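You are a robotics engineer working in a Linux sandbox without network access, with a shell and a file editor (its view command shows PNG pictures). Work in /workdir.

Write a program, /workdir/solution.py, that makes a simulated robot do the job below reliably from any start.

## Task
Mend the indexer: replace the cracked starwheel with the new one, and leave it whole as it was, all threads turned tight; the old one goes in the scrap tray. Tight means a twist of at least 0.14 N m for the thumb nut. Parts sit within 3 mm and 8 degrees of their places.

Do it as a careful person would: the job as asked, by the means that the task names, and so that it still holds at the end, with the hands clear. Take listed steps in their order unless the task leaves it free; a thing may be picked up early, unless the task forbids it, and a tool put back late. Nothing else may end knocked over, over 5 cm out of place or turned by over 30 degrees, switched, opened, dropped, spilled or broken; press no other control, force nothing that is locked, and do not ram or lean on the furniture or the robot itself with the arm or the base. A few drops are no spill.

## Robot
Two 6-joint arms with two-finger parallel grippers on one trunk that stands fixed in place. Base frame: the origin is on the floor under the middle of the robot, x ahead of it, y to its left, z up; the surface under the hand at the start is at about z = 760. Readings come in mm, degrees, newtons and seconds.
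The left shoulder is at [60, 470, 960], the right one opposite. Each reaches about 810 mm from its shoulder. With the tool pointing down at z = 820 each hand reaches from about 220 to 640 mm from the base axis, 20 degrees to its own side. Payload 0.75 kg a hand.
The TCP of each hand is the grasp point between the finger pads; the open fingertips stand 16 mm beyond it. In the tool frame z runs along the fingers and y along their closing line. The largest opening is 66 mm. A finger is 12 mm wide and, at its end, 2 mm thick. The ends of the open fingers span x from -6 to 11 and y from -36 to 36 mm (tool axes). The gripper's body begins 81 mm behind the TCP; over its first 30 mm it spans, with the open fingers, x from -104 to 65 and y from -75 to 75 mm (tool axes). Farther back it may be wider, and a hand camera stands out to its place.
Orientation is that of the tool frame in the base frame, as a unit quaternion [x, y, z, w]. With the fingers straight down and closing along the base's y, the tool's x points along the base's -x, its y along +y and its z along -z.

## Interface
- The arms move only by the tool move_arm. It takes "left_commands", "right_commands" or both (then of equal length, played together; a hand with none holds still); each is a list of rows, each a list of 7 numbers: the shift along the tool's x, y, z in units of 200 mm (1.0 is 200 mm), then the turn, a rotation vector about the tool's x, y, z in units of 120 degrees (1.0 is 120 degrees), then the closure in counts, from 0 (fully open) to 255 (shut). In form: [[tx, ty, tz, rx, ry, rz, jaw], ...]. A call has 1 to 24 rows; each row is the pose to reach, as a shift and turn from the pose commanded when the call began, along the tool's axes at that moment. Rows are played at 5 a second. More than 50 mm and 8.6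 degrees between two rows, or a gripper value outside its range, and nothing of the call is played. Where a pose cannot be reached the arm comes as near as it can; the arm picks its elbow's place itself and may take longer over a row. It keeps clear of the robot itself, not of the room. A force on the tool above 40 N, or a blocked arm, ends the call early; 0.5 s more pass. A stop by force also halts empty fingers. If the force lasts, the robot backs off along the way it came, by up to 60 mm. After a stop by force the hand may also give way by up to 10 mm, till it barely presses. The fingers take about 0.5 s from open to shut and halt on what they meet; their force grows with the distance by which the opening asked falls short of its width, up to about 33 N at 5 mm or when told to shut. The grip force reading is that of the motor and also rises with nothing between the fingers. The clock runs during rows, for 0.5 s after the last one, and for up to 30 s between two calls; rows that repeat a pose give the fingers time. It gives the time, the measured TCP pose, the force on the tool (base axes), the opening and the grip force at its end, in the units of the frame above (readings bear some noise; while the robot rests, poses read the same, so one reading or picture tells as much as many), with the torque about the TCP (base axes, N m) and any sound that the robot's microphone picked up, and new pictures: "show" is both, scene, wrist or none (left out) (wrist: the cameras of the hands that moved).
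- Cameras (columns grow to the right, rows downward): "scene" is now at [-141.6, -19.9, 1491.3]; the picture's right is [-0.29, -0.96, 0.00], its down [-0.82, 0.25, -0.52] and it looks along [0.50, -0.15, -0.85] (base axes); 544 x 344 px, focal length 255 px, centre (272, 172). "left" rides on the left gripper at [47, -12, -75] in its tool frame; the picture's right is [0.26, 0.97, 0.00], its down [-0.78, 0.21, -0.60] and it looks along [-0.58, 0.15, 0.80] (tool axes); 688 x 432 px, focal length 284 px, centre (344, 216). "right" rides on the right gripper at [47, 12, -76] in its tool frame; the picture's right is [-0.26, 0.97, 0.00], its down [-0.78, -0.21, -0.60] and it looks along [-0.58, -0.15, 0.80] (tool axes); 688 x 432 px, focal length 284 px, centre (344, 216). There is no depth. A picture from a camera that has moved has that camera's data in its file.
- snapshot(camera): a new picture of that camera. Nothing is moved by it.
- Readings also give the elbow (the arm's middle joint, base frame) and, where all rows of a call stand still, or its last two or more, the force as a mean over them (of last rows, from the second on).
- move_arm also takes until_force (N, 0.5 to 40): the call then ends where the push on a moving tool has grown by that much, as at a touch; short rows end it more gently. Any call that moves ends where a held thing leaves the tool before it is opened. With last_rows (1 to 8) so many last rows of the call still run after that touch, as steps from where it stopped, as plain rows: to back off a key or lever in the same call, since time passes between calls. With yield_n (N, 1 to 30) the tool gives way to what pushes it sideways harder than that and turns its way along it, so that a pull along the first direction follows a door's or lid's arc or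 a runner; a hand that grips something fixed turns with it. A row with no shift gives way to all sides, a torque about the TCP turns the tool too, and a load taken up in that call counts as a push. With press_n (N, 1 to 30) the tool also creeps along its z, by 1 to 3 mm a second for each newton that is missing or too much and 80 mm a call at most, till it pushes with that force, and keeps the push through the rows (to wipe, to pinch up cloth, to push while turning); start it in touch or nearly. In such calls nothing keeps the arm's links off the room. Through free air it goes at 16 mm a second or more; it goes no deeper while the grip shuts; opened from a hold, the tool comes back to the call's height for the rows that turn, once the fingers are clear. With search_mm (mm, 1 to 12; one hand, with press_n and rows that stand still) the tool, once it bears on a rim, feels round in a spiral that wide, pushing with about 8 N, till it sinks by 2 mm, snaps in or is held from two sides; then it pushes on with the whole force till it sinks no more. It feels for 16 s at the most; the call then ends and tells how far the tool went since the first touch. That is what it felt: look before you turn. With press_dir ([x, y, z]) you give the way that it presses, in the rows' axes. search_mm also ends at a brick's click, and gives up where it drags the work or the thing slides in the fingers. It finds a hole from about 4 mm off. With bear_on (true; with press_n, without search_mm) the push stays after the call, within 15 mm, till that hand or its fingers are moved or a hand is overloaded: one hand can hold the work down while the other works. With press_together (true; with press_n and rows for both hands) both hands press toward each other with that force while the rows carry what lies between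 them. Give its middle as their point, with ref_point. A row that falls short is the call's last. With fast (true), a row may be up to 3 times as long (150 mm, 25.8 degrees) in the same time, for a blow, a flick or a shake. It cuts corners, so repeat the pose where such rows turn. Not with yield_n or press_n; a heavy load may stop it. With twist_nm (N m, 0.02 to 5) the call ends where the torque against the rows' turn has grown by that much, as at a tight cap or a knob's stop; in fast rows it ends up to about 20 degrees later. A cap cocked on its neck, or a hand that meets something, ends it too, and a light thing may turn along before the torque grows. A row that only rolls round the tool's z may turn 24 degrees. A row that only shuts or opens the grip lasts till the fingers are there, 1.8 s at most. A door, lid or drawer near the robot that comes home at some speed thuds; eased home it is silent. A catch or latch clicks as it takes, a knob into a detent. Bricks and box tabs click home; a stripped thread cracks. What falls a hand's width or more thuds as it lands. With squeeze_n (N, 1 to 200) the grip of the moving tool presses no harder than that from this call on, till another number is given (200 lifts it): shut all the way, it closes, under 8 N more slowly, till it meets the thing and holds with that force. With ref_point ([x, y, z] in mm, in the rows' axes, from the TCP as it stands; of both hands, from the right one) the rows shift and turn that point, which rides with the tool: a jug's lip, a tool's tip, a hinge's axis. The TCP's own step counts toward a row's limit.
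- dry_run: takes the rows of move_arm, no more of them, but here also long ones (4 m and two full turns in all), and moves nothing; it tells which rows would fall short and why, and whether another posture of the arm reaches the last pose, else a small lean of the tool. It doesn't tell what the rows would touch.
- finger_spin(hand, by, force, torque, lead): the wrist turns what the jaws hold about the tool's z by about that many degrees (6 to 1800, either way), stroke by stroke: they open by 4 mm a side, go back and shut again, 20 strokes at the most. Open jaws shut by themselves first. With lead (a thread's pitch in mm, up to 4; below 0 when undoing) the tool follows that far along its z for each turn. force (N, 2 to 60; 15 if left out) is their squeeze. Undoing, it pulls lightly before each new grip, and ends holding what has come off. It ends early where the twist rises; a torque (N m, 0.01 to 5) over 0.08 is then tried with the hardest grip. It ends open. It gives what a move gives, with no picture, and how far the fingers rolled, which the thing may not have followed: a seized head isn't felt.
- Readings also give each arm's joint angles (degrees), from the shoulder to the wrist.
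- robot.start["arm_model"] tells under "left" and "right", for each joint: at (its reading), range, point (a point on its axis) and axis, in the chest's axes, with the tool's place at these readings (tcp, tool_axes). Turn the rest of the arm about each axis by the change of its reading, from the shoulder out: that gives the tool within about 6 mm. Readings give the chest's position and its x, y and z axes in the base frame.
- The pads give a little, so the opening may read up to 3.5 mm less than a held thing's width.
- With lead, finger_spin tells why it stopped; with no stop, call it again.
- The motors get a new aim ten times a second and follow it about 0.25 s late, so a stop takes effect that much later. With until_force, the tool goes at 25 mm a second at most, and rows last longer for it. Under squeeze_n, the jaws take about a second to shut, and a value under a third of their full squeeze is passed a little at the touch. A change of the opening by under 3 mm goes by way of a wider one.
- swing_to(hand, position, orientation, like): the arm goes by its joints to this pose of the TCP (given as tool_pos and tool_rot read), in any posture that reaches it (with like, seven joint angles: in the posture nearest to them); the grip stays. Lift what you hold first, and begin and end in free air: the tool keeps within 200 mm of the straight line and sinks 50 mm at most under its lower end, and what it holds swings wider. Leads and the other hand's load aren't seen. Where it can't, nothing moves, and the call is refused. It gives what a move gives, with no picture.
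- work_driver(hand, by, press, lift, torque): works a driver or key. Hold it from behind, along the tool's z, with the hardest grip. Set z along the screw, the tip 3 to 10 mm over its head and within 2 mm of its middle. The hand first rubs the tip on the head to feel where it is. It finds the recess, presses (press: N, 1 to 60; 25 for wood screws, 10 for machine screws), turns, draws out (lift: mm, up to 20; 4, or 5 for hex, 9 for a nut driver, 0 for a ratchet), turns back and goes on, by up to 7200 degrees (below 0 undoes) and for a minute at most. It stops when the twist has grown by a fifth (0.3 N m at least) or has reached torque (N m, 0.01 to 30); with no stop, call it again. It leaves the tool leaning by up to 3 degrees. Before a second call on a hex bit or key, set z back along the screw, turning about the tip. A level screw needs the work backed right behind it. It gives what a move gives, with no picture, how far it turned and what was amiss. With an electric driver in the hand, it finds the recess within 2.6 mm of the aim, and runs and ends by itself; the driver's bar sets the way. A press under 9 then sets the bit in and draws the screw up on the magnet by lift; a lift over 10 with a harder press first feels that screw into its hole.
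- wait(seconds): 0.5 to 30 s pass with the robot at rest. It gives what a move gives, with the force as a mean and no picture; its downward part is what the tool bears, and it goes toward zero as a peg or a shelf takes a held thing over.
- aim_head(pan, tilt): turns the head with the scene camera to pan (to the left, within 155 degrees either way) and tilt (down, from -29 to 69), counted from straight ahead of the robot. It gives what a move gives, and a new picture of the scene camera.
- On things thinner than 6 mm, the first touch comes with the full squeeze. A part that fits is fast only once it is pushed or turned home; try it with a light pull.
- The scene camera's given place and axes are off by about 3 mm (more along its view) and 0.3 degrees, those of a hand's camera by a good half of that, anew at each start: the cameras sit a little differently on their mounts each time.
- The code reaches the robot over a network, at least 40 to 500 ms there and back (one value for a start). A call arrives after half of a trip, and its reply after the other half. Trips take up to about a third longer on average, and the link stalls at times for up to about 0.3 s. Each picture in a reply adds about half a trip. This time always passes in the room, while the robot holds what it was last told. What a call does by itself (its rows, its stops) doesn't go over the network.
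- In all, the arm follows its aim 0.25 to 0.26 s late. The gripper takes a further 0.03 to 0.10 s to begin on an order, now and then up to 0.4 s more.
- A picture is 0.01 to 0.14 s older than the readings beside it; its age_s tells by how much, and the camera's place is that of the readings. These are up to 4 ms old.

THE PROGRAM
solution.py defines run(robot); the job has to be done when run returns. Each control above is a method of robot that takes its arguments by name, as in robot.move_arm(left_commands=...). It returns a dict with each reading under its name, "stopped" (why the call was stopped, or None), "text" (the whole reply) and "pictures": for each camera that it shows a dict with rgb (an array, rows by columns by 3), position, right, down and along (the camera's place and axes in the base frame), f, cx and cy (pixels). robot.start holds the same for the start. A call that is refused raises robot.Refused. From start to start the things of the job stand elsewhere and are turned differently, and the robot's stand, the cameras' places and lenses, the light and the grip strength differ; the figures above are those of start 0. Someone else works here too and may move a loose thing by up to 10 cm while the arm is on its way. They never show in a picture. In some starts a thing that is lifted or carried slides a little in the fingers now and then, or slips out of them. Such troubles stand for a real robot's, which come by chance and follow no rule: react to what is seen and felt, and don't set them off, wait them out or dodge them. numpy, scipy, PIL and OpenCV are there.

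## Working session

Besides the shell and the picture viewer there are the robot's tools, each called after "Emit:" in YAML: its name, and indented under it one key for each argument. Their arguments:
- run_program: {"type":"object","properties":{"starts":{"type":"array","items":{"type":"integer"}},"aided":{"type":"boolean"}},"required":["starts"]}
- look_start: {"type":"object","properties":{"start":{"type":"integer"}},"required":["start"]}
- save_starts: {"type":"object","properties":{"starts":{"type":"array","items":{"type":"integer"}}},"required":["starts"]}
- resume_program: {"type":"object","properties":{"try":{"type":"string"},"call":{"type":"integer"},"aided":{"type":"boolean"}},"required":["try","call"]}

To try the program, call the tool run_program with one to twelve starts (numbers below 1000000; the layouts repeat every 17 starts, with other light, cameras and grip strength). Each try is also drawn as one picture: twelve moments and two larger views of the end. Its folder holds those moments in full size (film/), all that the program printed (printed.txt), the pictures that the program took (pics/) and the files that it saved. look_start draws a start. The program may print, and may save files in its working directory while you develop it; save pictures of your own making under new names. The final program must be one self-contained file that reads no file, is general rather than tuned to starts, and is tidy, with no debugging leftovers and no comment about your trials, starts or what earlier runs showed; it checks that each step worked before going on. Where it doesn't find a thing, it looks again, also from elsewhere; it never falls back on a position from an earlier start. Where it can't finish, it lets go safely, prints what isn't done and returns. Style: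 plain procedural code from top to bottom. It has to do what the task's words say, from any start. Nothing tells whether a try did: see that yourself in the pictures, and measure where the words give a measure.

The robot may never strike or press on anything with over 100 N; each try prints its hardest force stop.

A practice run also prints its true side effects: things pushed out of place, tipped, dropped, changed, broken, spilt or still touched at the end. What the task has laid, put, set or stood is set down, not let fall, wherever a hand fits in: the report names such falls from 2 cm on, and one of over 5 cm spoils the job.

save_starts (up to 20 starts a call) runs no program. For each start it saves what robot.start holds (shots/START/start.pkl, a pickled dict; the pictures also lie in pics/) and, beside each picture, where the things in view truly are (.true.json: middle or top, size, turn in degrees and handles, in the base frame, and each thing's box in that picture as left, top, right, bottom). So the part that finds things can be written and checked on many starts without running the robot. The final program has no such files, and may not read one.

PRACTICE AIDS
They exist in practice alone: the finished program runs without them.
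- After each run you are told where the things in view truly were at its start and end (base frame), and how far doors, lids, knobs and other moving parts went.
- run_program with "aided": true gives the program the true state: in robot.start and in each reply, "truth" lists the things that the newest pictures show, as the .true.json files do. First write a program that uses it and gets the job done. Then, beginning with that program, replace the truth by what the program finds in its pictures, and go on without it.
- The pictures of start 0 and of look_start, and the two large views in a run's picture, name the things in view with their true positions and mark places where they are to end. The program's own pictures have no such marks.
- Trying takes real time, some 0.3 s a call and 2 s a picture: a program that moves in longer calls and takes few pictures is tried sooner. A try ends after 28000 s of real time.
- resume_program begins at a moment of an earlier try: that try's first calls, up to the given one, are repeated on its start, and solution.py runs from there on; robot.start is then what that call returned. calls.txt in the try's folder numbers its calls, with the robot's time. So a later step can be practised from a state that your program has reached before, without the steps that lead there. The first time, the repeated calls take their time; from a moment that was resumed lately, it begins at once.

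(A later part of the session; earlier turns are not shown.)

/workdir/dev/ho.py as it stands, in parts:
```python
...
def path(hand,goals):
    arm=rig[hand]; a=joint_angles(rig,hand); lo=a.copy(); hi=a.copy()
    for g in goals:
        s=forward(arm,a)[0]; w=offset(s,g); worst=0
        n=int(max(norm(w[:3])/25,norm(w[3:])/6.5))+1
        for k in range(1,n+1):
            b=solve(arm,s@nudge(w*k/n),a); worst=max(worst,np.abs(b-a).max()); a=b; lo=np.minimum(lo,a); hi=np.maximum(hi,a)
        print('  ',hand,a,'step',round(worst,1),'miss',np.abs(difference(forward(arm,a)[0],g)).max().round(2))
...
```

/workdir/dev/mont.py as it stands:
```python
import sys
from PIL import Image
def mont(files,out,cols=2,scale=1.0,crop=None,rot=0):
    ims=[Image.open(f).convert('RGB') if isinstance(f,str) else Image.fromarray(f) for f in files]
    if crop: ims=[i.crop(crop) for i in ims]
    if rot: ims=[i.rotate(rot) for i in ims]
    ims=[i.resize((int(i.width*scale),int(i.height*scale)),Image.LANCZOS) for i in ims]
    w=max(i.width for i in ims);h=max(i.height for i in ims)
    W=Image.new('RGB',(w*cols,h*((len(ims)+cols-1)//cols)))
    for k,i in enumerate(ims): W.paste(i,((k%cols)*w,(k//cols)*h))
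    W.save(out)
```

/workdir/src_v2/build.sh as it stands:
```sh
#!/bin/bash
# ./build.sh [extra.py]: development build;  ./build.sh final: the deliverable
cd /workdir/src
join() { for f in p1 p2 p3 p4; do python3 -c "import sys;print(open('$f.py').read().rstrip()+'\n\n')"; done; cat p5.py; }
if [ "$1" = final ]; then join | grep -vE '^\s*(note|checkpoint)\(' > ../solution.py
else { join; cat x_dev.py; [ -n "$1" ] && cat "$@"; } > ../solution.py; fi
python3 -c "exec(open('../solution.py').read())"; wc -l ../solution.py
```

Emit:
run_program:
  starts: [312,313,314,315,316,317,318,319,320,321,322,323]
  aided: false

```text
start 312: the program ran to its end; ended at 528 s after 364 calls; force stops 0; side effects: none; picture: runs/042_start312/film.png
truly, at the start (base frame, mm): new starwheel middle [438.0, -118.0, 770.0], turned -16.0 degrees; thrust collar middle [410.0, 112.0, 817.0], turned -90.0 degrees; thumb nut middle [410.0, 112.0, 831.0], turned -90.0 degrees; cracked starwheel middle [410.0, 112.0, 801.0], turned -90.0 degrees; scrap tray top [320.0, 270.0, 764.0], turned -90.0 degrees; driver disc middle [412.0, 55.0, 794.0], turned to 0.0 degrees (shut 0.0, open 360.0); scrap tray middle [320.0, 270.0, 771.0], turned -90.0 degrees; indexer leaflet middle [497.0, 426.0, 893.0], turned -89.0 degrees; model carrier middle [671.0, 452.0, 805.0], turned -91.0 degrees
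truly, at the end (base frame, mm): new starwheel middle [410.0, 112.0, 801.0], turned 0.0 degrees; thrust collar middle [410.0, 112.0, 817.0], turned -109.0 degrees; thumb nut middle [410.0, 112.0, 831.0], turned -113.0 degrees; cracked starwheel middle [322.0, 266.0, 774.0], turned -91.0 degrees; scrap tray top [320.0, 270.0, 764.0], turned -90.0 degrees; scrap tray middle [320.0, 270.0, 771.0], turned -90.0 degrees; indexer leaflet middle [497.0, 426.0, 893.0], turned -89.0 degrees; driver disc middle [412.0, 55.0, 794.0], turned to -0.0 degrees (shut 0.0, open 360.0)
truly, parts that move: driver disc turns from 0 (shut) to 360 (open) degrees: 0 at the start, 0 to 0 on the way, -0 at the end
The indexer is mended and the cracked starwheel is in the scrap tray.

start 313: the program ran to its end; ended at 627 s after 391 calls; force stops 0; side effects: none; picture: runs/042_start313/film.png
truly, at the start (base frame, mm): new starwheel middle [409.0, -275.0, 770.0], turned -67.0 degrees; thrust collar middle [410.0, -38.0, 817.0], turned -90.0 degrees; thumb nut middle [410.0, -38.0, 831.0], turned -90.0 degrees; cracked starwheel middle [410.0, -38.0, 801.0], turned -90.0 degrees; scrap tray top [320.0, 120.0, 764.0], turned -90.0 degrees; scrap tray middle [320.0, 120.0, 771.0], turned -90.0 degrees; indexer leaflet middle [501.0, 275.0, 893.0], turned -90.0 degrees; driver disc middle [412.0, -95.0, 794.0], turned to 0.0 degrees (shut 0.0, open 360.0)
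truly, at the end (base frame, mm): new starwheel middle [410.0, -38.0, 801.0], turned 0.0 degrees; thrust collar middle [410.0, -38.0, 817.0], turned -108.0 degrees; thumb nut middle [410.0, -38.0, 831.0], turned -13.0 degrees; cracked starwheel middle [324.0, 113.0, 774.0], turned -89.0 degrees; scrap tray top [320.0, 120.0, 764.0], turned -90.0 degrees; indexer leaflet middle [501.0, 275.0, 893.0], turned -90.0 degrees; scrap tray middle [320.0, 120.0, 771.0], turned -90.0 degrees; driver disc middle [412.0, -95.0, 794.0], turned to 0.0 degrees (shut 0.0, open 360.0)
truly, parts that move: driver disc turns from 0 (shut) to 360 (open) degrees: 0 at the start, 0 to 0 on the way, 0 at the end
The indexer is mended and the cracked starwheel is in the scrap tray.

start 314: the program ran to its end; ended at 714 s after 428 calls; force stops 0; side effects: none; picture: runs/042_start314/film.png
truly, at the start (base frame, mm): new starwheel middle [422.0, -256.0, 770.0], turned 113.0 degrees; thrust collar middle [460.0, -38.0, 817.0], turned -90.0 degrees; thumb nut middle [460.0, -38.0, 831.0], turned -90.0 degrees; cracked starwheel middle [460.0, -38.0, 801.0], turned -90.0 degrees; scrap tray top [370.0, 120.0, 764.0], turned -90.0 degrees; driver disc middle [462.0, -95.0, 794.0], turned to 0.0 degrees (shut 0.0, open 360.0); scrap tray middle [370.0, 120.0, 771.0], turned -90.0 degrees; indexer leaflet middle [545.0, 270.0, 893.0], turned -89.0 degrees
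truly, at the end (base frame, mm): new starwheel middle [460.0, -38.0, 801.0], turned 180.0 degrees; thrust collar middle [460.0, -38.0, 817.0], turned -90.0 degrees; thumb nut middle [460.0, -38.0, 831.0], turned -127.0 degrees; cracked starwheel middle [374.0, 114.0, 774.0], turned -90.0 degrees; scrap tray top [370.0, 120.0, 764.0], turned -90.0 degrees; scrap tray middle [370.0, 120.0, 771.0], turned -90.0 degrees; indexer leaflet middle [545.0, 270.0, 893.0], turned -89.0 degrees; driver disc middle [462.0, -95.0, 794.0], turned to 0.5 degrees (shut 0.0, open 360.0)
truly, parts that move: driver disc turns from 0 (shut) to 360 (open) degrees: 0 at the start, 0 to 0.5 on the way, 0.5 at the end
The indexer is mended and the cracked starwheel is in the scrap tray.

start 315: the program ran to its end; ended at 601 s after 399 calls; force stops 0; side effects: none; picture: runs/042_start315/film.png
truly, at the start (base frame, mm): new starwheel middle [338.0, -243.0, 770.0], turned -55.0 degrees; thrust collar middle [410.0, 12.0, 817.0], turned -90.0 degrees; thumb nut middle [410.0, 12.0, 831.0], turned -90.0 degrees; cracked starwheel middle [410.0, 12.0, 801.0], turned -90.0 degrees; scrap tray top [320.0, 170.0, 764.0], turned -90.0 degrees; scrap tray middle [320.0, 170.0, 771.0], turned -90.0 degrees; driver disc middle [412.0, -45.0, 794.0], turned to 0.0 degrees (shut 0.0, open 360.0); indexer leaflet middle [501.0, 325.0, 893.0], turned -90.0 degrees
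truly, at the end (base frame, mm): new starwheel middle [410.0, 12.0, 801.0], turned 0.0 degrees; thrust collar middle [410.0, 12.0, 817.0], turned -73.0 degrees; thumb nut middle [410.0, 12.0, 831.0], turned -117.0 degrees; cracked starwheel middle [327.0, 168.0, 774.0], turned -90.0 degrees; scrap tray top [320.0, 170.0, 764.0], turned -90.0 degrees; scrap tray middle [320.0, 170.0, 771.0], turned -90.0 degrees; indexer leaflet middle [501.0, 325.0, 893.0], turned -90.0 degrees; driver disc middle [412.0, -45.0, 794.0], turned to -0.0 degrees (shut 0.0, open 360.0)
truly, parts that move: driver disc turns from 0 (shut) to 360 (open) degrees: 0 at the start, 0 to 0 on the way, -0 at the end
The indexer is mended and the cracked starwheel is in the scrap tray.

start 316: the program ran to its end; ended at 604 s after 427 calls; force stops 0; side effects: none; picture: runs/042_start316/film.png
truly, at the start (base frame, mm): new starwheel middle [496.0, -281.0, 770.0], turned 157.0 degrees; thrust collar middle [460.0, -38.0, 817.0], turned -90.0 degrees; thumb nut middle [460.0, -38.0, 831.0], turned -90.0 degrees; cracked starwheel middle [460.0, -38.0, 801.0], turned -90.0 degrees; scrap tray top [370.0, 120.0, 764.0], turned -90.0 degrees; scrap tray middle [370.0, 120.0, 771.0], turned -90.0 degrees; driver disc middle [462.0, -95.0, 794.0], turned to 0.0 degrees (shut 0.0, open 360.0); indexer leaflet middle [546.0, 288.0, 893.0], turned -89.0 degrees
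truly, at the end (base frame, mm): new starwheel middle [460.0, -38.0, 801.0], turned 179.0 degrees; thrust collar middle [460.0, -38.0, 817.0], turned -91.0 degrees; thumb nut middle [460.0, -38.0, 831.0], turned -117.0 degrees; cracked starwheel middle [373.0, 113.0, 774.0], turned -90.0 degrees; scrap tray top [370.0, 120.0, 764.0], turned -90.0 degrees; indexer leaflet middle [546.0, 288.0, 893.0], turned -89.0 degrees; scrap tray middle [370.0, 120.0, 771.0], turned -90.0 degrees; driver disc middle [462.0, -95.0, 794.0], turned to 1.2 degrees (shut 0.0, open 360.0)
truly, parts that move: driver disc turns from 0 (shut) to 360 (open) degrees: 0 at the start, 0 to 1.2 on the way, 1.2 at the end
The indexer is mended and the cracked starwheel is in the scrap tray.

start 317: the program ran to its end; ended at 627 s after 394 calls; force stops 0; side effects: none; picture: runs/042_start317/film.png
truly, at the start (base frame, mm): new starwheel middle [442.0, -265.0, 770.0], turned -130.0 degrees; thrust collar middle [410.0, 12.0, 817.0], turned -90.0 degrees; thumb nut middle [410.0, 12.0, 831.0], turned -90.0 degrees; cracked starwheel middle [410.0, 12.0, 801.0], turned -90.0 degrees; scrap tray top [320.0, 170.0, 764.0], turned -90.0 degrees; driver disc middle [412.0, -45.0, 794.0], turned to 0.0 degrees (shut 0.0, open 360.0); scrap tray middle [320.0, 170.0, 771.0], turned -90.0 degrees; indexer leaflet middle [498.0, 311.0, 893.0], turned -89.0 degrees
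truly, at the end (base frame, mm): new starwheel middle [410.0, 12.0, 801.0], turned -90.0 degrees; thrust collar middle [410.0, 12.0, 817.0], turned -90.0 degrees; thumb nut middle [410.0, 12.0, 831.0], turned -111.0 degrees; cracked starwheel middle [326.0, 163.0, 774.0], turned -90.0 degrees; scrap tray top [320.0, 170.0, 764.0], turned -90.0 degrees; scrap tray middle [320.0, 170.0, 771.0], turned -90.0 degrees; indexer leaflet middle [498.0, 311.0, 893.0], turned -89.0 degrees; driver disc middle [412.0, -45.0, 794.0], turned to -0.0 degrees (shut 0.0, open 360.0)
truly, parts that move: driver disc turns from 0 (shut) to 360 (open) degrees: 0 at the start, 0 to 0 on the way, -0 at the end
The indexer is mended and the cracked starwheel is in the scrap tray.

start 318: the program ran to its end; ended at 635 s after 405 calls; force stops 0; side effects: none; picture: runs/042_start318/film.png
truly, at the start (base frame, mm): new starwheel middle [424.0, -152.0, 770.0], turned -82.0 degrees; thrust collar middle [410.0, 12.0, 817.0], turned -90.0 degrees; thumb nut middle [410.0, 12.0, 831.0], turned -90.0 degrees; cracked starwheel middle [410.0, 12.0, 801.0], turned -90.0 degrees; scrap tray top [320.0, 170.0, 764.0], turned -90.0 degrees; driver disc middle [412.0, -45.0, 794.0], turned to 0.0 degrees (shut 0.0, open 360.0); scrap tray middle [320.0, 170.0, 771.0], turned -90.0 degrees; indexer leaflet middle [493.0, 321.0, 893.0], turned -89.0 degrees
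truly, at the end (base frame, mm): new starwheel middle [410.0, 12.0, 801.0], turned -89.0 degrees; thrust collar middle [410.0, 12.0, 817.0], turned -75.0 degrees; thumb nut middle [410.0, 12.0, 831.0], turned -112.0 degrees; cracked starwheel middle [324.0, 163.0, 774.0], turned -90.0 degrees; scrap tray top [320.0, 170.0, 764.0], turned -90.0 degrees; scrap tray middle [320.0, 170.0, 771.0], turned -90.0 degrees; indexer leaflet middle [493.0, 321.0, 893.0], turned -89.0 degrees; driver disc middle [412.0, -45.0, 794.0], turned to -0.0 degrees (shut 0.0, open 360.0)
truly, parts that move: driver disc turns from 0 (shut) to 360 (open) degrees: 0 at the start, 0 to 0 on the way, -0 at the end
The indexer is mended and the cracked starwheel is in the scrap tray.

start 319: the program ran to its end; ended at 690 s after 427 calls; force stops 0; side effects: none; picture: runs/042_start319/film.png
truly, at the start (base frame, mm): new starwheel middle [352.0, -281.0, 770.0], turned 118.0 degrees; thrust collar middle [410.0, 12.0, 817.0], turned -90.0 degrees; thumb nut middle [410.0, 12.0, 831.0], turned -90.0 degrees; cracked starwheel middle [410.0, 12.0, 801.0], turned -90.0 degrees; scrap tray top [320.0, 170.0, 764.0], turned -90.0 degrees; scrap tray middle [320.0, 170.0, 771.0], turned -90.0 degrees; driver disc middle [412.0, -45.0, 794.0], turned to 0.0 degrees (shut 0.0, open 360.0); indexer leaflet middle [495.0, 327.0, 893.0], turned -91.0 degrees
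truly, at the end (base frame, mm): new starwheel middle [410.0, 12.0, 801.0], turned -179.0 degrees; thrust collar middle [410.0, 12.0, 817.0], turned -91.0 degrees; thumb nut middle [410.0, 12.0, 831.0], turned -112.0 degrees; cracked starwheel middle [329.0, 169.0, 774.0], turned -90.0 degrees; scrap tray top [320.0, 170.0, 764.0], turned -90.0 degrees; scrap tray middle [320.0, 170.0, 771.0], turned -90.0 degrees; indexer leaflet middle [495.0, 327.0, 893.0], turned -91.0 degrees; driver disc middle [412.0, -45.0, 794.0], turned to -0.3 degrees (shut 0.0, open 360.0)
truly, parts that move: driver disc turns from 0 (shut) to 360 (open) degrees: 0 at the start, -0.3 to 0 on the way, -0.3 at the end
The indexer is mended and the cracked starwheel is in the scrap tray.

start 320: the program ran to its end; ended at 639 s after 408 calls; force stops 0; side effects: none; picture: runs/042_start320/film.png
truly, at the start (base frame, mm): new starwheel middle [315.0, -176.0, 770.0], turned 42.0 degrees; thrust collar middle [410.0, 12.0, 817.0], turned -90.0 degrees; thumb nut middle [410.0, 12.0, 831.0], turned -90.0 degrees; cracked starwheel middle [410.0, 12.0, 801.0], turned -90.0 degrees; scrap tray top [320.0, 170.0, 764.0], turned -90.0 degrees; driver disc middle [412.0, -45.0, 794.0], turned to 0.0 degrees (shut 0.0, open 360.0); scrap tray middle [320.0, 170.0, 771.0], turned -90.0 degrees; indexer leaflet middle [501.0, 325.0, 893.0], turned -90.0 degrees; model carrier middle [671.0, 352.0, 805.0], turned -91.0 degrees
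truly, at the end (base frame, mm): new starwheel middle [410.0, 12.0, 801.0], turned 90.0 degrees; thrust collar middle [410.0, 12.0, 817.0], turned -76.0 degrees; thumb nut middle [410.0, 12.0, 831.0], turned -83.0 degrees; cracked starwheel middle [322.0, 164.0, 774.0], turned -90.0 degrees; scrap tray top [320.0, 170.0, 764.0], turned -90.0 degrees; scrap tray middle [320.0, 170.0, 771.0], turned -90.0 degrees; indexer leaflet middle [501.0, 325.0, 893.0], turned -90.0 degrees; driver disc middle [412.0, -45.0, 794.0], turned to -0.5 degrees (shut 0.0, open 360.0)
truly, parts that move: driver disc turns from 0 (shut) to 360 (open) degrees: 0 at the start, -0.5 to 0 on the way, -0.5 at the end
The indexer is mended and the cracked starwheel is in the scrap tray.

start 321: the program ran to its end; ended at 609 s after 424 calls; force stops 0; side effects: none; picture: runs/042_start321/film.png
truly, at the start (base frame, mm): new starwheel middle [480.0, -116.0, 770.0], turned 36.0 degrees; thrust collar middle [460.0, 62.0, 817.0], turned -90.0 degrees; thumb nut middle [460.0, 62.0, 831.0], turned -90.0 degrees; cracked starwheel middle [460.0, 62.0, 801.0], turned -90.0 degrees; scrap tray top [370.0, 220.0, 764.0], turned -90.0 degrees; scrap tray middle [370.0, 220.0, 771.0], turned -90.0 degrees; driver disc middle [462.0, 5.0, 794.0], turned to 0.0 degrees (shut 0.0, open 360.0); indexer leaflet middle [551.0, 375.0, 893.0], turned -90.0 degrees
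truly, at the end (base frame, mm): new starwheel middle [460.0, 62.0, 801.0], turned 90.0 degrees; thrust collar middle [460.0, 62.0, 817.0], turned -91.0 degrees; thumb nut middle [460.0, 62.0, 831.0], turned -116.0 degrees; cracked starwheel middle [370.0, 221.0, 774.0], turned -90.0 degrees; scrap tray top [370.0, 220.0, 764.0], turned -90.0 degrees; scrap tray middle [370.0, 220.0, 771.0], turned -90.0 degrees; indexer leaflet middle [551.0, 375.0, 893.0], turned -90.0 degrees
truly, parts that move: driver disc turns from 0 (shut) to 360 (open) degrees: 0 at the start, 0 to 0 on the way, -0 at the end
The indexer is mended and the cracked starwheel is in the scrap tray.

start 322: the program ran to its end; ended at 605 s after 416 calls; force stops 0; side effects: none; picture: runs/042_start322/film.png
truly, at the start (base frame, mm): new starwheel middle [480.0, -173.0, 770.0], turned -60.0 degrees; thrust collar middle [410.0, 12.0, 817.0], turned -90.0 degrees; thumb nut middle [410.0, 12.0, 831.0], turned -90.0 degrees; cracked starwheel middle [410.0, 12.0, 801.0], turned -90.0 degrees; scrap tray top [320.0, 170.0, 764.0], turned -90.0 degrees; indexer leaflet middle [501.0, 325.0, 893.0], turned -90.0 degrees; scrap tray middle [320.0, 170.0, 771.0], turned -90.0 degrees; driver disc middle [412.0, -45.0, 794.0], turned to 0.0 degrees (shut 0.0, open 360.0); model carrier middle [671.0, 352.0, 805.0], turned -91.0 degrees
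truly, at the end (base frame, mm): new starwheel middle [410.0, 12.0, 801.0], turned -1.0 degrees; thrust collar middle [410.0, 12.0, 817.0], turned -108.0 degrees; thumb nut middle [410.0, 12.0, 831.0], turned -13.0 degrees; cracked starwheel middle [326.0, 162.0, 774.0], turned -96.0 degrees; scrap tray top [320.0, 170.0, 764.0], turned -90.0 degrees; scrap tray middle [320.0, 170.0, 771.0], turned -90.0 degrees; indexer leaflet middle [501.0, 325.0, 893.0], turned -90.0 degrees; driver disc middle [412.0, -45.0, 794.0], turned to -0.0 degrees (shut 0.0, open 360.0)
truly, parts that move: driver disc turns from 0 (shut) to 360 (open) degrees: 0 at the start, 0 to 0 on the way, -0 at the end
The indexer is mended and the cracked starwheel is in the scrap tray.

start 323: the program ran to its end; ended at 275 s after 196 calls; force stops 0; side effects: none; picture: runs/042_start323/film.png
truly, at the start (base frame, mm): new starwheel middle [362.0, -214.0, 770.0], turned 16.0 degrees; thrust collar middle [410.0, 12.0, 817.0], turned -90.0 degrees; thumb nut middle [410.0, 12.0, 831.0], turned -90.0 degrees; cracked starwheel middle [410.0, 12.0, 801.0], turned -90.0 degrees; scrap tray top [320.0, 170.0, 764.0], turned -90.0 degrees; scrap tray middle [320.0, 170.0, 771.0], turned -90.0 degrees; driver disc middle [412.0, -45.0, 794.0], turned to 0.0 degrees (shut 0.0, open 360.0); indexer leaflet middle [501.0, 325.0, 893.0], turned -90.0 degrees
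truly, at the end (base frame, mm): new starwheel middle [362.0, -214.0, 770.0], turned 16.0 degrees; thrust collar middle [410.0, 12.0, 817.0], turned -108.0 degrees; thumb nut middle [510.0, 26.0, 767.0], turned 23.0 degrees; cracked starwheel middle [410.0, 12.0, 801.0], turned -89.0 degrees; scrap tray top [320.0, 170.0, 764.0], turned -90.0 degrees; scrap tray middle [320.0, 170.0, 771.0], turned -90.0 degrees; indexer leaflet middle [501.0, 325.0, 893.0], turned -90.0 degrees; driver disc middle [412.0, -45.0, 794.0], turned to -0.0 degrees (shut 0.0, open 360.0)
truly, parts that move: driver disc turns from 0 (shut) to 360 (open) degrees: 0 at the start, 0 to 0 on the way, -0 at the end
Stopped: the thumb nut could not be picked up. Not done: taking off the thumb nut, taking off the collar, putting the cracked starwheel in the scrap tray, fitting the new starwheel, fitting the collar, screwing the thumb nut tight.
```

```bash
cd /workdir; cat runs/042_start323/calls.txt | cut -c1-170 | sed -n 95,200p; ls runs/042_start323/pics | grep png | tr '\n' ' '; cat dev/seq.py
```

```text
95 147.2 s move_arm
96 148.0 s move_arm
97 149.5 s move_arm
98 151.6 s move_arm
99 153.0 s move_arm
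100 154.9 s move_arm
101 155.8 s move_arm
102 156.8 s move_arm
103 157.7 s move_arm
104 158.6 s move_arm
105 159.9 s move_arm
106 161.4 s move_arm
107 163.3 s move_arm
108 164.8 s move_arm
109 166.6 s move_arm
110 167.7 s move_arm
111 168.6 s move_arm
112 170.1 s move_arm
113 172.0 s move_arm
114 173.4 s move_arm
115 174.7 s move_arm
116 176.1 s move_arm
117 178.0 s move_arm
118 178.9 s move_arm
119 180.6 s move_arm
120 182.5 s move_arm
121 184.1 s move_arm
122 185.3 s move_arm
123 187.0 s move_arm
124 188.4 s move_arm
125 190.3 s move_arm
126 191.6 s move_arm
127 192.4 s move_arm
128 193.9 s move_arm
129 195.4 s move_arm
130 197.2 s move_arm
131 198.5 s move_arm
132 200.0 s move_arm
133 201.1 s move_arm
134 201.2 s snapshot
135 202.8 s move_arm
136 203.7 s move_arm
137 205.2 s move_arm
138 206.6 s move_arm
139 208.5 s move_arm
140 209.9 s move_arm
141 211.2 s move_arm
142 211.3 s snapshot
143 213.1 s move_arm
144 214.8 s move_arm
145 216.3 s move_arm
146 218.2 s move_arm
147 219.7 s move_arm
148 221.6 s move_arm
149 225.7 s move_arm
150 225.8 s snapshot
151 227.4 s move_arm
152 227.5 s snapshot
153 229.5 s move_arm
154 229.6 s snapshot
155 231.3 s move_arm
156 231.4 s snapshot
157 233.4 s move_arm
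158 233.5 s snapshot
159 235.2 s move_arm
160 235.4 s snapshot
161 237.3 s move_arm
162 237.5 s snapshot
163 239.2 s move_arm
164 239.3 s snapshot
165 241.3 s move_arm
166 241.4 s snapshot
167 243.1 s move_arm
168 243.3 s snapshot
169 245.3 s move_arm
170 245.4 s snapshot
171 247.2 s move_arm
172 247.3 s snapshot
173 249.2 s move_arm
174 249.3 s snapshot
175 251.0 s move_arm
176 251.2 s snapshot
177 253.1 s move_arm
178 253.3 s snapshot
179 255.0 s move_arm
180 255.1 s snapshot
181 257.0 s move_arm
182 257.4 s snapshot
183 259.2 s move_arm
184 259.4 s snapshot
185 261.3 s move_arm
186 261.5 s snapshot
187 263.2 s move_arm
188 263.4 s snapshot
189 265.5 s move_arm
190 265.6 s snapshot
191 267.4 s move_arm
192 267.5 s snapshot
193 269.9 s move_arm
194 271.5 s move_arm
195 273.2 s move_arm
196 274.9 s move_arm
000_left.png 000_right.png 000_scene.png 008_scene.png 014_left.png 017_left.png 021_left.png 162_left.png 171_left.png 180_left.png 182_left.png 184_left.png 186_left.png 189_left.png 191_left.png 193_left.png 195_left.png 197_left.png 199_left.png 201_left.png 204_left.png 206_left.png 208_left.png 210_left.png 212_left.png 214_left.png 216_left.png 219_left.png 221_left.png 223_left.png 225_left.png import sys,glob,os
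sys.path.insert(0,'/workdir/dev')
from PIL import Image, ImageDraw
import numpy as np
from mont import mont
d=sys.argv[1]; a,b=int(sys.argv[2]),int(sys.argv[3])
ims=[]
for f in sorted(glob.glob(d+'/pics/*.png')):
    n=int(os.path.basename(f)[:3])
    if a<=n<=b:
        im=Image.open(f).convert('RGB')
        im=im.crop((130,0,560,310)).resize((301,217),Image.LANCZOS) if 'scene' not in f else im.resize((301,217))
        ImageDraw.Draw(im).text((4,4),os.path.basename(f),fill=(255,0,255))
        ims.append(np.array(im))
mont(ims,'/workdir/dev/seq.png',cols=6)
```

View /workdir/runs/042_start323/film.png

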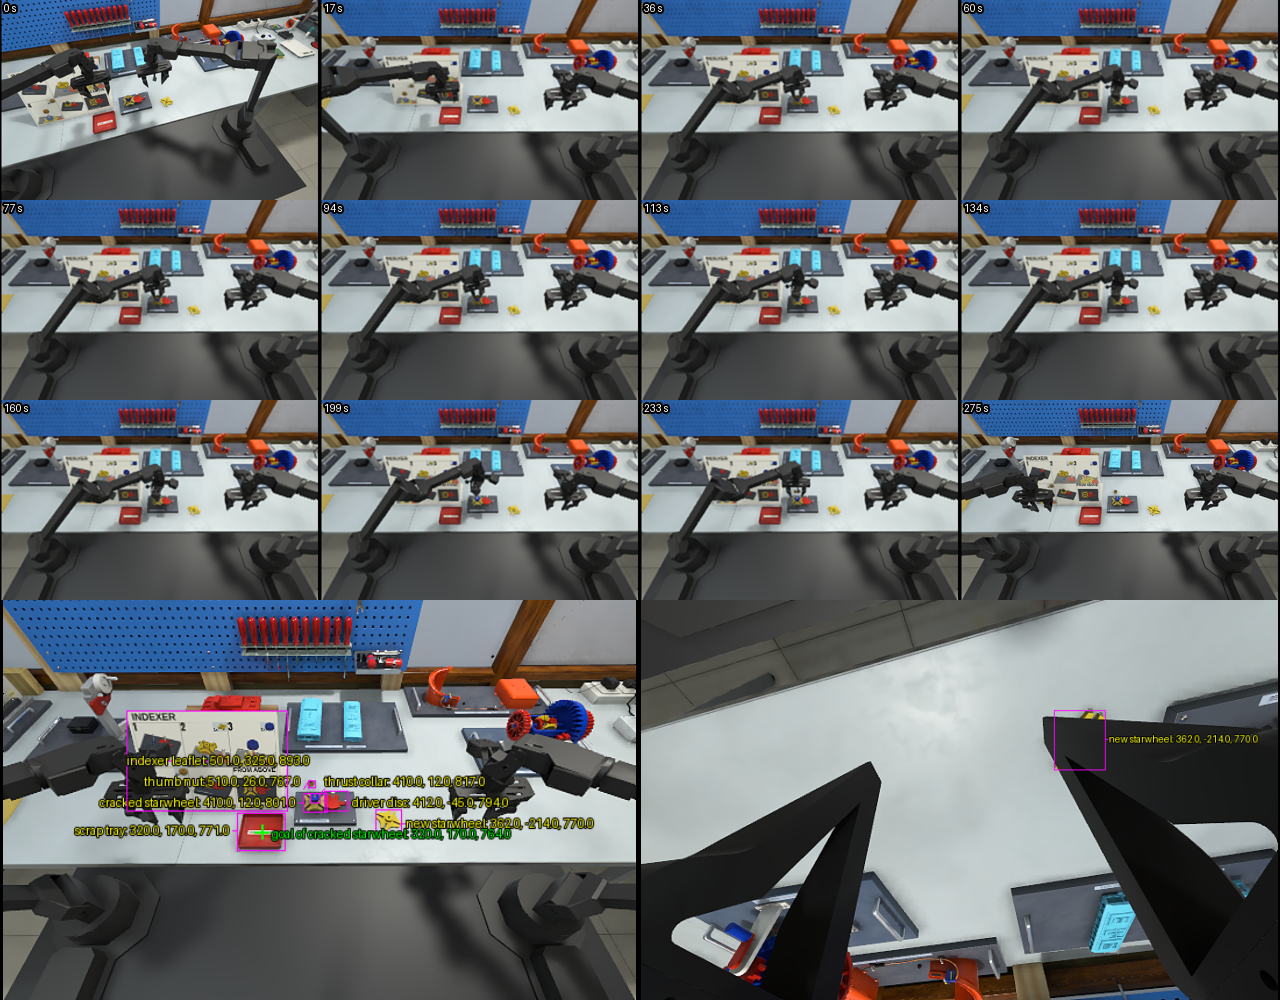

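```bash
cd /workdir; python3 dev/seq.py runs/042_start323 160 230; python3 - <<'E'
import sys
sys.path.insert(0,'/workdir/dev')
from PIL import Image
import numpy as np
from mont import mont
ims=[np.array(Image.open(f'/workdir/runs/042_start323/pics/{n}_left.png').convert('RGB')) for n in ('162','171','180','182')]
mont(ims,'/workdir/dev/four.png',cols=2)
E
```

```text
(no output)
```

View /workdir/dev/four.png

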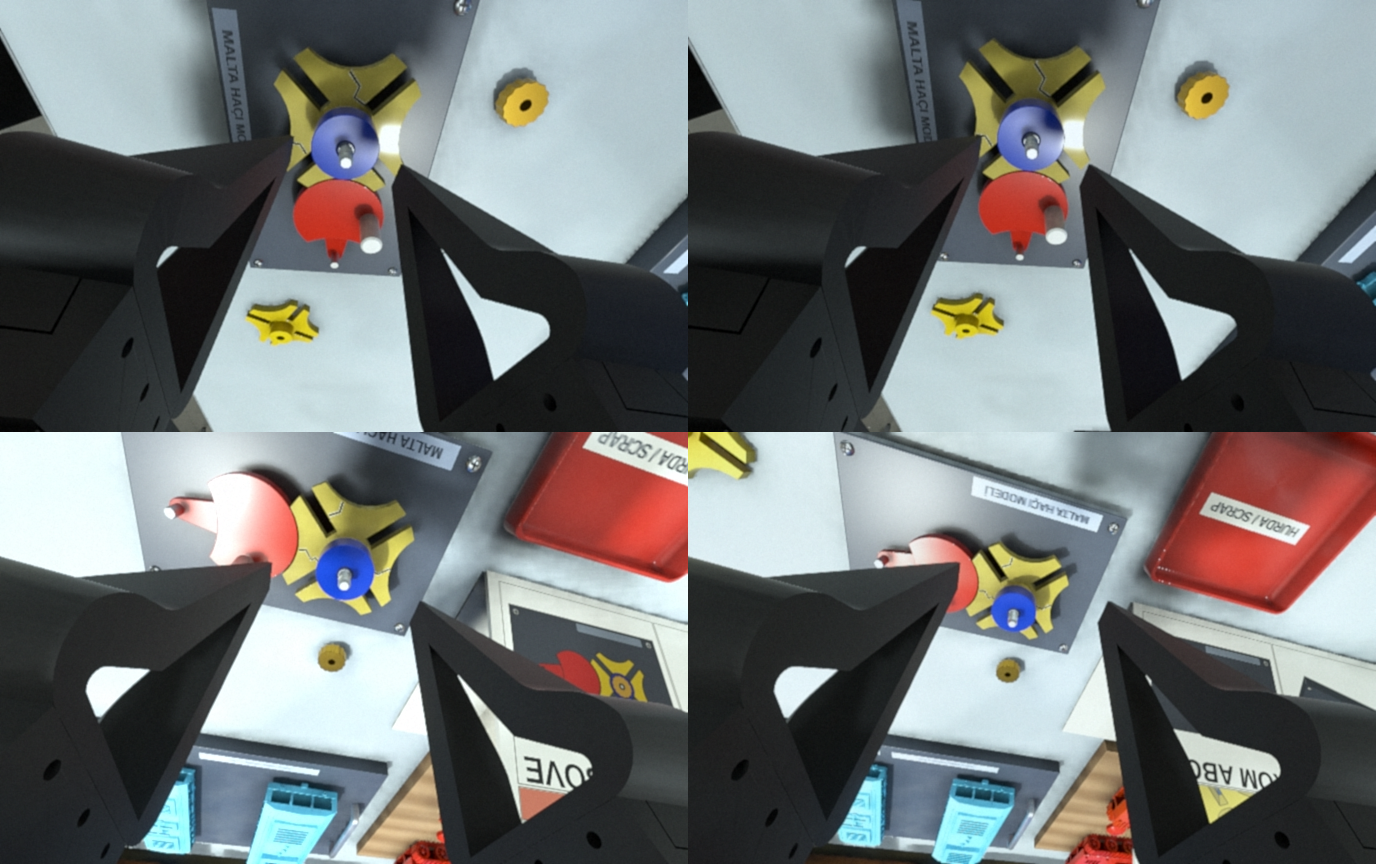

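View /workdir/dev/seq.png

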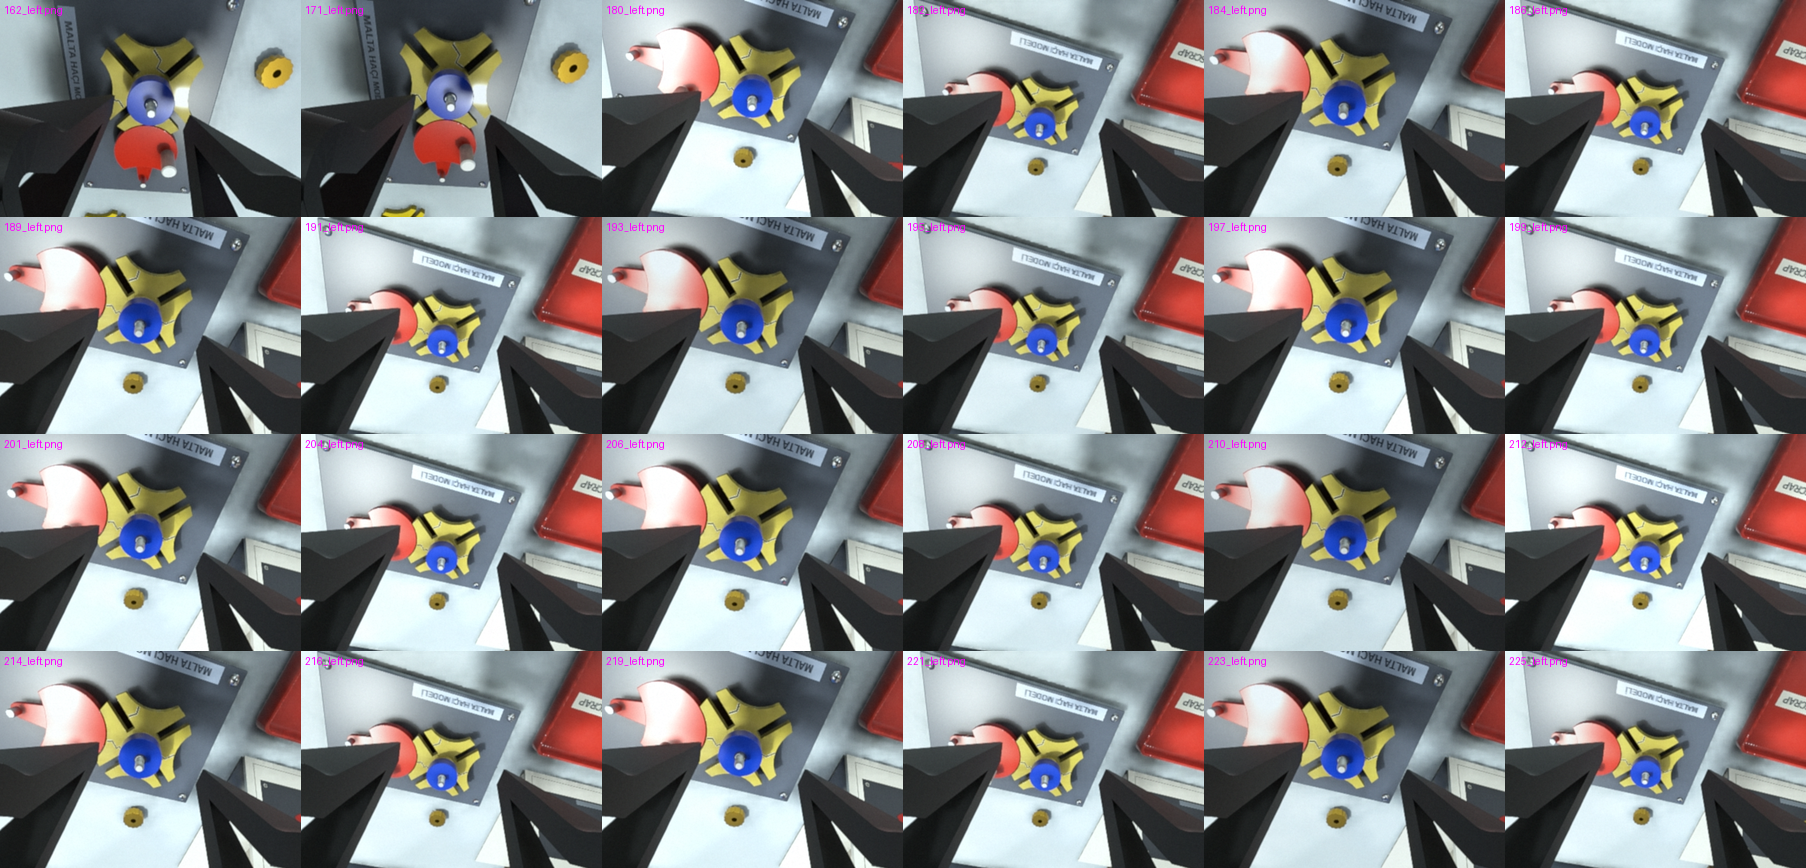

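```bash
cd /workdir/src; cat x_dev.py; grep -n "note(" p5.py; cat ed.py; ./build.sh
```

```text
import pickle, os, sys
np.set_printoptions(precision=1,suppress=True,linewidth=200)
TN={'thumb nut':'thumb nut','collar':'thrust collar','old wheel':'cracked starwheel','new wheel':'new starwheel'}
def truth(rig,name):
    for t in rig['now'].get('truth',[]):
        if t['name']==TN.get(name,name) and 'size' in t and 'centre' in t: return (t['centre'][0],t['centre'][1],t['foot_top_z'][0]-760,t['yaw'],t['tilt'])
    return ''
class Logged:
    def __init__(s,robot,n=0): s.robot=robot; s.log=[]; s.start=robot.start; s.Refused=robot.Refused; s.n=n
    def __getattr__(s,name):
        if name.startswith('__'): raise AttributeError(name)
        def f(**kw):
            r=getattr(s.robot,name)(**kw); s.log.append((name,kw,r)); s.n+=1
            if r.get('stopped'): note('STOP',r['stopped'])
            if r.get('sound'): note('SOUND',r['sound']); print('SOUND',s.n,r['sound'])
            return r
        return f
def checkpoint(rig,tag):
    n=rig['robot'].n
    pickle.dump({k:v for k,v in rig.items() if k!='robot'},open(f'ck{n}.pkl','wb')); note('CHECKPOINT',tag,n,rig['now']['time'])
def restore(robot,run,n):
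    rig=pickle.load(open(f'/workdir/runs/{run}/ck{n}.pkl','rb')); rig['robot']=robot; robot.n=n
    return rig
VERBOSE=False
def traced(f):
    def g(rig,hand,*a,**k):
        e=f(rig,hand,*a,**k)
        if VERBOSE or norm(e[:3])>8 and not k.get('touching'): note('     ',f.__name__,hand[0],hand_pose(rig,hand)[:3,3],e,rig['now'][hand+'_contact_force'],opening(rig,hand))
        return e
    return g
move=traced(move); trim=traced(trim)
LOG=[None]
class Lazy:
    f=None
    def write(s,t):
        s.f=s.f or open('notes.txt','w'); s.f.write(t)
    def flush(s): s.f and s.f.flush()
NOTES=Lazy()
def note(*a):
    def f(x):
        if isinstance(x,np.ndarray) and x.shape==(4,4): return str(offset(np.eye(4),x))
        if isinstance(x,(float,np.floating)): return '%.2f'%x
        return str(x)
    print(LOG[0].n if LOG[0] else '',*map(f,a),file=NOTES,flush=True)
main=run
def run(robot):
    L=LOG[0]=Logged(robot)
    try: main(L)
    finally: pickle.dump((robot.start,L.log),open('log.pkl','wb'))
42:    note('level', ledge, offset(rig['site'], part_pose(rig, hand)), rig['now'][hand + '_contact_force'], truth(rig, rig[hand]['holds']))
64:        note('lift', offset(rig['site'], part_pose(rig, hand)), rig['now'][hand + '_contact_force'], truth(rig, rig[hand]['holds']))
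98:        note('pull', rise, level(rig, hand) - start, rig['now'][hand + '_contact_force'], truth(rig, 'thumb nut'))
110:        note('undo', stroke, opening(rig, hand), rig['now'][hand + '_wrist_torque'], truth(rig, 'thumb nut'))
144:        note('aim', offset(rig['site'], part_pose(rig, hand)), truth(rig, name))
157:    note('seat', offset(rig['site'], part_pose(rig, hand)), rig['now'][hand + '_contact_force'], truth(rig, name))
172:        note('tighten', twist(rig, hand), friction, truth(rig, 'thumb nut'))
189:        note('do up', stroke, hand_turn(rig, hand), rig['now'][hand + '_wrist_torque'], truth(rig, 'thumb nut'))
def sub(f, a, b):
    s=open(f).read(); assert s.count(a)==1,(f,a,s.count(a))
    open(f,'w').write(s.replace(a,b))
def between(f, a, b, new):
    s=open(f).read(); i=s.index(a); j=s.index(b,i+1) if b else len(s)
    open(f,'w').write(s[:i]+new+s[j:])
1364 ../solution.py
```

Emit:
run_program:
  starts: [323]
  aided: true

```text
start 323: the program ran to its end; ended at 645 s after 425 calls; force stops 0; side effects: none; picture: runs/043_start323/film.png
truly, at the start (base frame, mm): new starwheel middle [362.0, -214.0, 770.0], turned 16.0 degrees; thrust collar middle [410.0, 12.0, 817.0], turned -90.0 degrees; thumb nut middle [410.0, 12.0, 831.0], turned -90.0 degrees; cracked starwheel middle [410.0, 12.0, 801.0], turned -90.0 degrees; scrap tray top [320.0, 170.0, 764.0], turned -90.0 degrees; scrap tray middle [320.0, 170.0, 771.0], turned -90.0 degrees; driver disc middle [412.0, -45.0, 794.0], turned to 0.0 degrees (shut 0.0, open 360.0); indexer leaflet middle [501.0, 325.0, 893.0], turned -90.0 degrees
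truly, at the end (base frame, mm): new starwheel middle [410.0, 12.0, 801.0], turned 0.0 degrees; thrust collar middle [410.0, 12.0, 817.0], turned -74.0 degrees; thumb nut middle [410.0, 12.0, 831.0], turned 179.0 degrees; cracked starwheel middle [325.0, 167.0, 774.0], turned -90.0 degrees; scrap tray top [320.0, 168.0, 764.0], turned -90.0 degrees; scrap tray middle [320.0, 168.0, 771.0], turned -90.0 degrees; indexer leaflet middle [501.0, 325.0, 893.0], turned -90.0 degrees; driver disc middle [412.0, -45.0, 794.0], turned to -0.0 degrees (shut 0.0, open 360.0)
truly, parts that move: driver disc turns from 0 (shut) to 360 (open) degrees: 0 at the start, 0 to 0 on the way, -0 at the end
The indexer is mended and the cracked starwheel is in the scrap tray.
```

```bash
cd /workdir; grep -E "undo|pull|lift" runs/043_start323/notes.txt | sed -n 14,26p | cut -c1-200; cat > solution.py <<'E'
def run(robot):
    s = robot.start
    print({k: s[k] for k in ('time', 'left_tool_pos', 'left_tool_rot', 'left_contact_force', 'left_wrist_torque', 'left_grip_width', 'left_gripper_force', 'stopped', 'sound') if k in s})
    r = robot.snapshot(camera='left')
    print([(t['centre'], t.get('yaw'), t.get('tilt')) for t in r.get('truth', []) if t['name'] == 'thumb nut' and 'centre' in t])
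E
```

```text
95 undo 13 23.00 [-0.09, -0.08, -0.09] (410.0, 12.0, 68.0, 153.0, 0)
101 undo 14 23.00 [-0.27, -0.2, -0.07] (410.0, 12.0, 69.0, -87.0, 0)
106 undo 15 23.00 [0.03, 0.12, -0.06] (410.0, 12.0, 69.0, 32.0, 0)
110 undo 16 23.00 [-0.05, 0.22, -0.08] (410.0, 12.0, 69.0, 153.0, 0)
111 pull 8 0.20 [-4.3, 5.2, -16.0] (410.0, 12.0, 69.0, 154.0, 0)
117 undo 17 23.00 [0.0, 0.09, -0.07] (410.0, 12.0, 70.0, -86.0, 0)
118 pull 8 7.50 [8.9, -12.2, -0.9] (411.0, 11.0, 77.0, -85.0, 0)
119 pull 14 12.40 [8.9, -12.2, -0.9] (410.0, 12.0, 82.0, -85.0, 0)
140 lift [-0.3  0.7 67.9  0.  -0.1  0.1] [0.8, 0.1, -3.6] (410.0, 13.0, 68.0, -90.0, 0)
141 lift [-0.7  1.5 83.3  0.1 -0.1  0.2] [-0.6, -0.3, -3.0] (410.0, 13.0, 83.0, -90.0, 0)
163 lift [-0.3  0.7 46.   0.1  0.1 -0. ] [-0.8, -0.6, -4.1] (410.0, 12.0, 46.0, -90.0, 0)
164 lift [-0.3  0.7 61.2 -0.1 -0.   0.1] [0.9, -1.0, -4.2] (410.0, 12.0, 61.0, -90.0, 0)
165 lift [-0.2  0.4 78.4  0.   0.   0.2] [-1.3, 1.6, -4.2] (410.0, 12.0, 78.0, -90.0, 0)
```

Emit:
resume_program:
  try: "042_start323"
  call: 120
  aided: true

```text
start 323: the program ran to its end; ended at 183 s after 1 calls; force stops 0; side effects: geneva nut is still touched; picture: runs/044_start323/film.png
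truly, at the start (base frame, mm): new starwheel middle [362.0, -214.0, 770.0], turned 16.0 degrees; thrust collar middle [410.0, 12.0, 817.0], turned -90.0 degrees; thumb nut middle [410.0, 12.0, 831.0], turned -90.0 degrees; cracked starwheel middle [410.0, 12.0, 801.0], turned -90.0 degrees; scrap tray top [320.0, 170.0, 764.0], turned -90.0 degrees; scrap tray middle [320.0, 170.0, 771.0], turned -90.0 degrees; driver disc middle [412.0, -45.0, 794.0], turned to 0.0 degrees (shut 0.0, open 360.0); indexer leaflet middle [501.0, 325.0, 893.0], turned -90.0 degrees
truly, at the end (base frame, mm): new starwheel middle [362.0, -214.0, 770.0], turned 16.0 degrees; thrust collar middle [410.0, 12.0, 817.0], turned -90.0 degrees; thumb nut middle [410.0, 12.0, 837.0], turned -87.0 degrees; cracked starwheel middle [410.0, 12.0, 801.0], turned -90.0 degrees; scrap tray top [320.0, 170.0, 764.0], turned -90.0 degrees; driver disc middle [412.0, -45.0, 794.0], turned to 0.0 degrees (shut 0.0, open 360.0); scrap tray middle [320.0, 170.0, 771.0], turned -90.0 degrees; indexer leaflet middle [501.0, 325.0, 893.0], turned -90.0 degrees; model railcar middle [823.0, 32.0, 802.0], turned -93.0 degrees; rail car board middle [816.0, -99.0, 783.0], turned -90.0 degrees; model carrier middle [671.0, 352.0, 805.0], turned -91.0 degrees; model tram middle [818.0, -134.0, 798.0], turned -93.0 degrees
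truly, parts that move: driver disc turns from 0 (shut) to 360 (open) degrees: 0 at the start, 0 to 0 on the way, 0 at the end
{'time': 182.5, 'left_tool_pos': [410.2, 11.6, 848.6], 'left_tool_rot': [-0.137, 0.99, 0.02, 0.012], 'left_contact_force': [-2.8, 3.0, 2.7], 'left_wrist_torque': [0.02, 0.13, -0.05], 'left_grip_width': 23.0, 'left_gripper_force': 33.0, 'stopped': None}
[([410.0, 12.0, 837.0], -87.0, 0)]
```

Emit:
resume_program:
  try: "042_start323"
  call: 121
  aided: true

```text
start 323: the program ran to its end; ended at 184 s after 1 calls; force stops 0; side effects: geneva nut is still touched; picture: runs/045_start323/film.png
truly, at the start (base frame, mm): new starwheel middle [362.0, -214.0, 770.0], turned 16.0 degrees; thrust collar middle [410.0, 12.0, 817.0], turned -90.0 degrees; thumb nut middle [410.0, 12.0, 831.0], turned -90.0 degrees; cracked starwheel middle [410.0, 12.0, 801.0], turned -90.0 degrees; scrap tray top [320.0, 170.0, 764.0], turned -90.0 degrees; scrap tray middle [320.0, 170.0, 771.0], turned -90.0 degrees; driver disc middle [412.0, -45.0, 794.0], turned to 0.0 degrees (shut 0.0, open 360.0); indexer leaflet middle [501.0, 325.0, 893.0], turned -90.0 degrees
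truly, at the end (base frame, mm): new starwheel middle [362.0, -214.0, 770.0], turned 16.0 degrees; thrust collar middle [410.0, 12.0, 817.0], turned -90.0 degrees; thumb nut middle [411.0, 10.0, 843.0], turned -87.0 degrees; cracked starwheel middle [410.0, 12.0, 801.0], turned -90.0 degrees; scrap tray top [320.0, 170.0, 764.0], turned -90.0 degrees; driver disc middle [412.0, -45.0, 794.0], turned to 0.0 degrees (shut 0.0, open 360.0); scrap tray middle [320.0, 170.0, 771.0], turned -90.0 degrees; indexer leaflet middle [501.0, 325.0, 893.0], turned -90.0 degrees; model railcar middle [823.0, 32.0, 802.0], turned -93.0 degrees; rail car board middle [816.0, -99.0, 783.0], turned -90.0 degrees; model carrier middle [671.0, 352.0, 805.0], turned -91.0 degrees; model tram middle [818.0, -134.0, 798.0], turned -93.0 degrees
truly, parts that move: driver disc turns from 0 (shut) to 360 (open) degrees: 0 at the start, 0 to 0 on the way, 0 at the end
{'time': 184.1, 'left_tool_pos': [410.3, 10.8, 855.1], 'left_tool_rot': [-0.139, 0.99, 0.019, 0.011], 'left_contact_force': [3.0, -4.6, -1.0], 'left_wrist_torque': [0.05, 0.07, 0.0], 'left_grip_width': 23.0, 'left_gripper_force': 33.0, 'stopped': None}
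[([411.0, 10.0, 843.0], -87.0, 0)]
```

Emit:
resume_program:
  try: "042_start323"
  call: 122
  aided: true

```text
start 323: the program ran to its end; ended at 186 s after 1 calls; force stops 0; side effects: geneva nut is still touched; picture: runs/046_start323/film.png
truly, at the start (base frame, mm): new starwheel middle [362.0, -214.0, 770.0], turned 16.0 degrees; thrust collar middle [410.0, 12.0, 817.0], turned -90.0 degrees; thumb nut middle [410.0, 12.0, 831.0], turned -90.0 degrees; cracked starwheel middle [410.0, 12.0, 801.0], turned -90.0 degrees; scrap tray top [320.0, 170.0, 764.0], turned -90.0 degrees; scrap tray middle [320.0, 170.0, 771.0], turned -90.0 degrees; driver disc middle [412.0, -45.0, 794.0], turned to 0.0 degrees (shut 0.0, open 360.0); indexer leaflet middle [501.0, 325.0, 893.0], turned -90.0 degrees
truly, at the end (base frame, mm): new starwheel middle [362.0, -214.0, 770.0], turned 16.0 degrees; thrust collar middle [410.0, 12.0, 817.0], turned -90.0 degrees; thumb nut middle [410.0, 11.0, 846.0], turned -87.0 degrees; cracked starwheel middle [410.0, 12.0, 801.0], turned -90.0 degrees; scrap tray top [320.0, 170.0, 764.0], turned -90.0 degrees; driver disc middle [412.0, -45.0, 794.0], turned to 0.0 degrees (shut 0.0, open 360.0); scrap tray middle [320.0, 170.0, 771.0], turned -90.0 degrees; indexer leaflet middle [501.0, 325.0, 893.0], turned -90.0 degrees; model railcar middle [823.0, 32.0, 802.0], turned -93.0 degrees; rail car board middle [816.0, -99.0, 783.0], turned -90.0 degrees; model carrier middle [671.0, 352.0, 805.0], turned -91.0 degrees; model tram middle [818.0, -134.0, 798.0], turned -93.0 degrees
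truly, parts that move: driver disc turns from 0 (shut) to 360 (open) degrees: 0 at the start, 0 to 0 on the way, 0 at the end
{'time': 185.3, 'left_tool_pos': [409.6, 11.0, 857.3], 'left_tool_rot': [-0.14, 0.99, 0.021, 0.009], 'left_contact_force': [0.8, -1.9, -2.2], 'left_wrist_torque': [0.02, -0.06, -0.04], 'left_grip_width': 23.0, 'left_gripper_force': 33.0, 'stopped': None}
[([410.0, 11.0, 846.0], -87.0, 0)]
```

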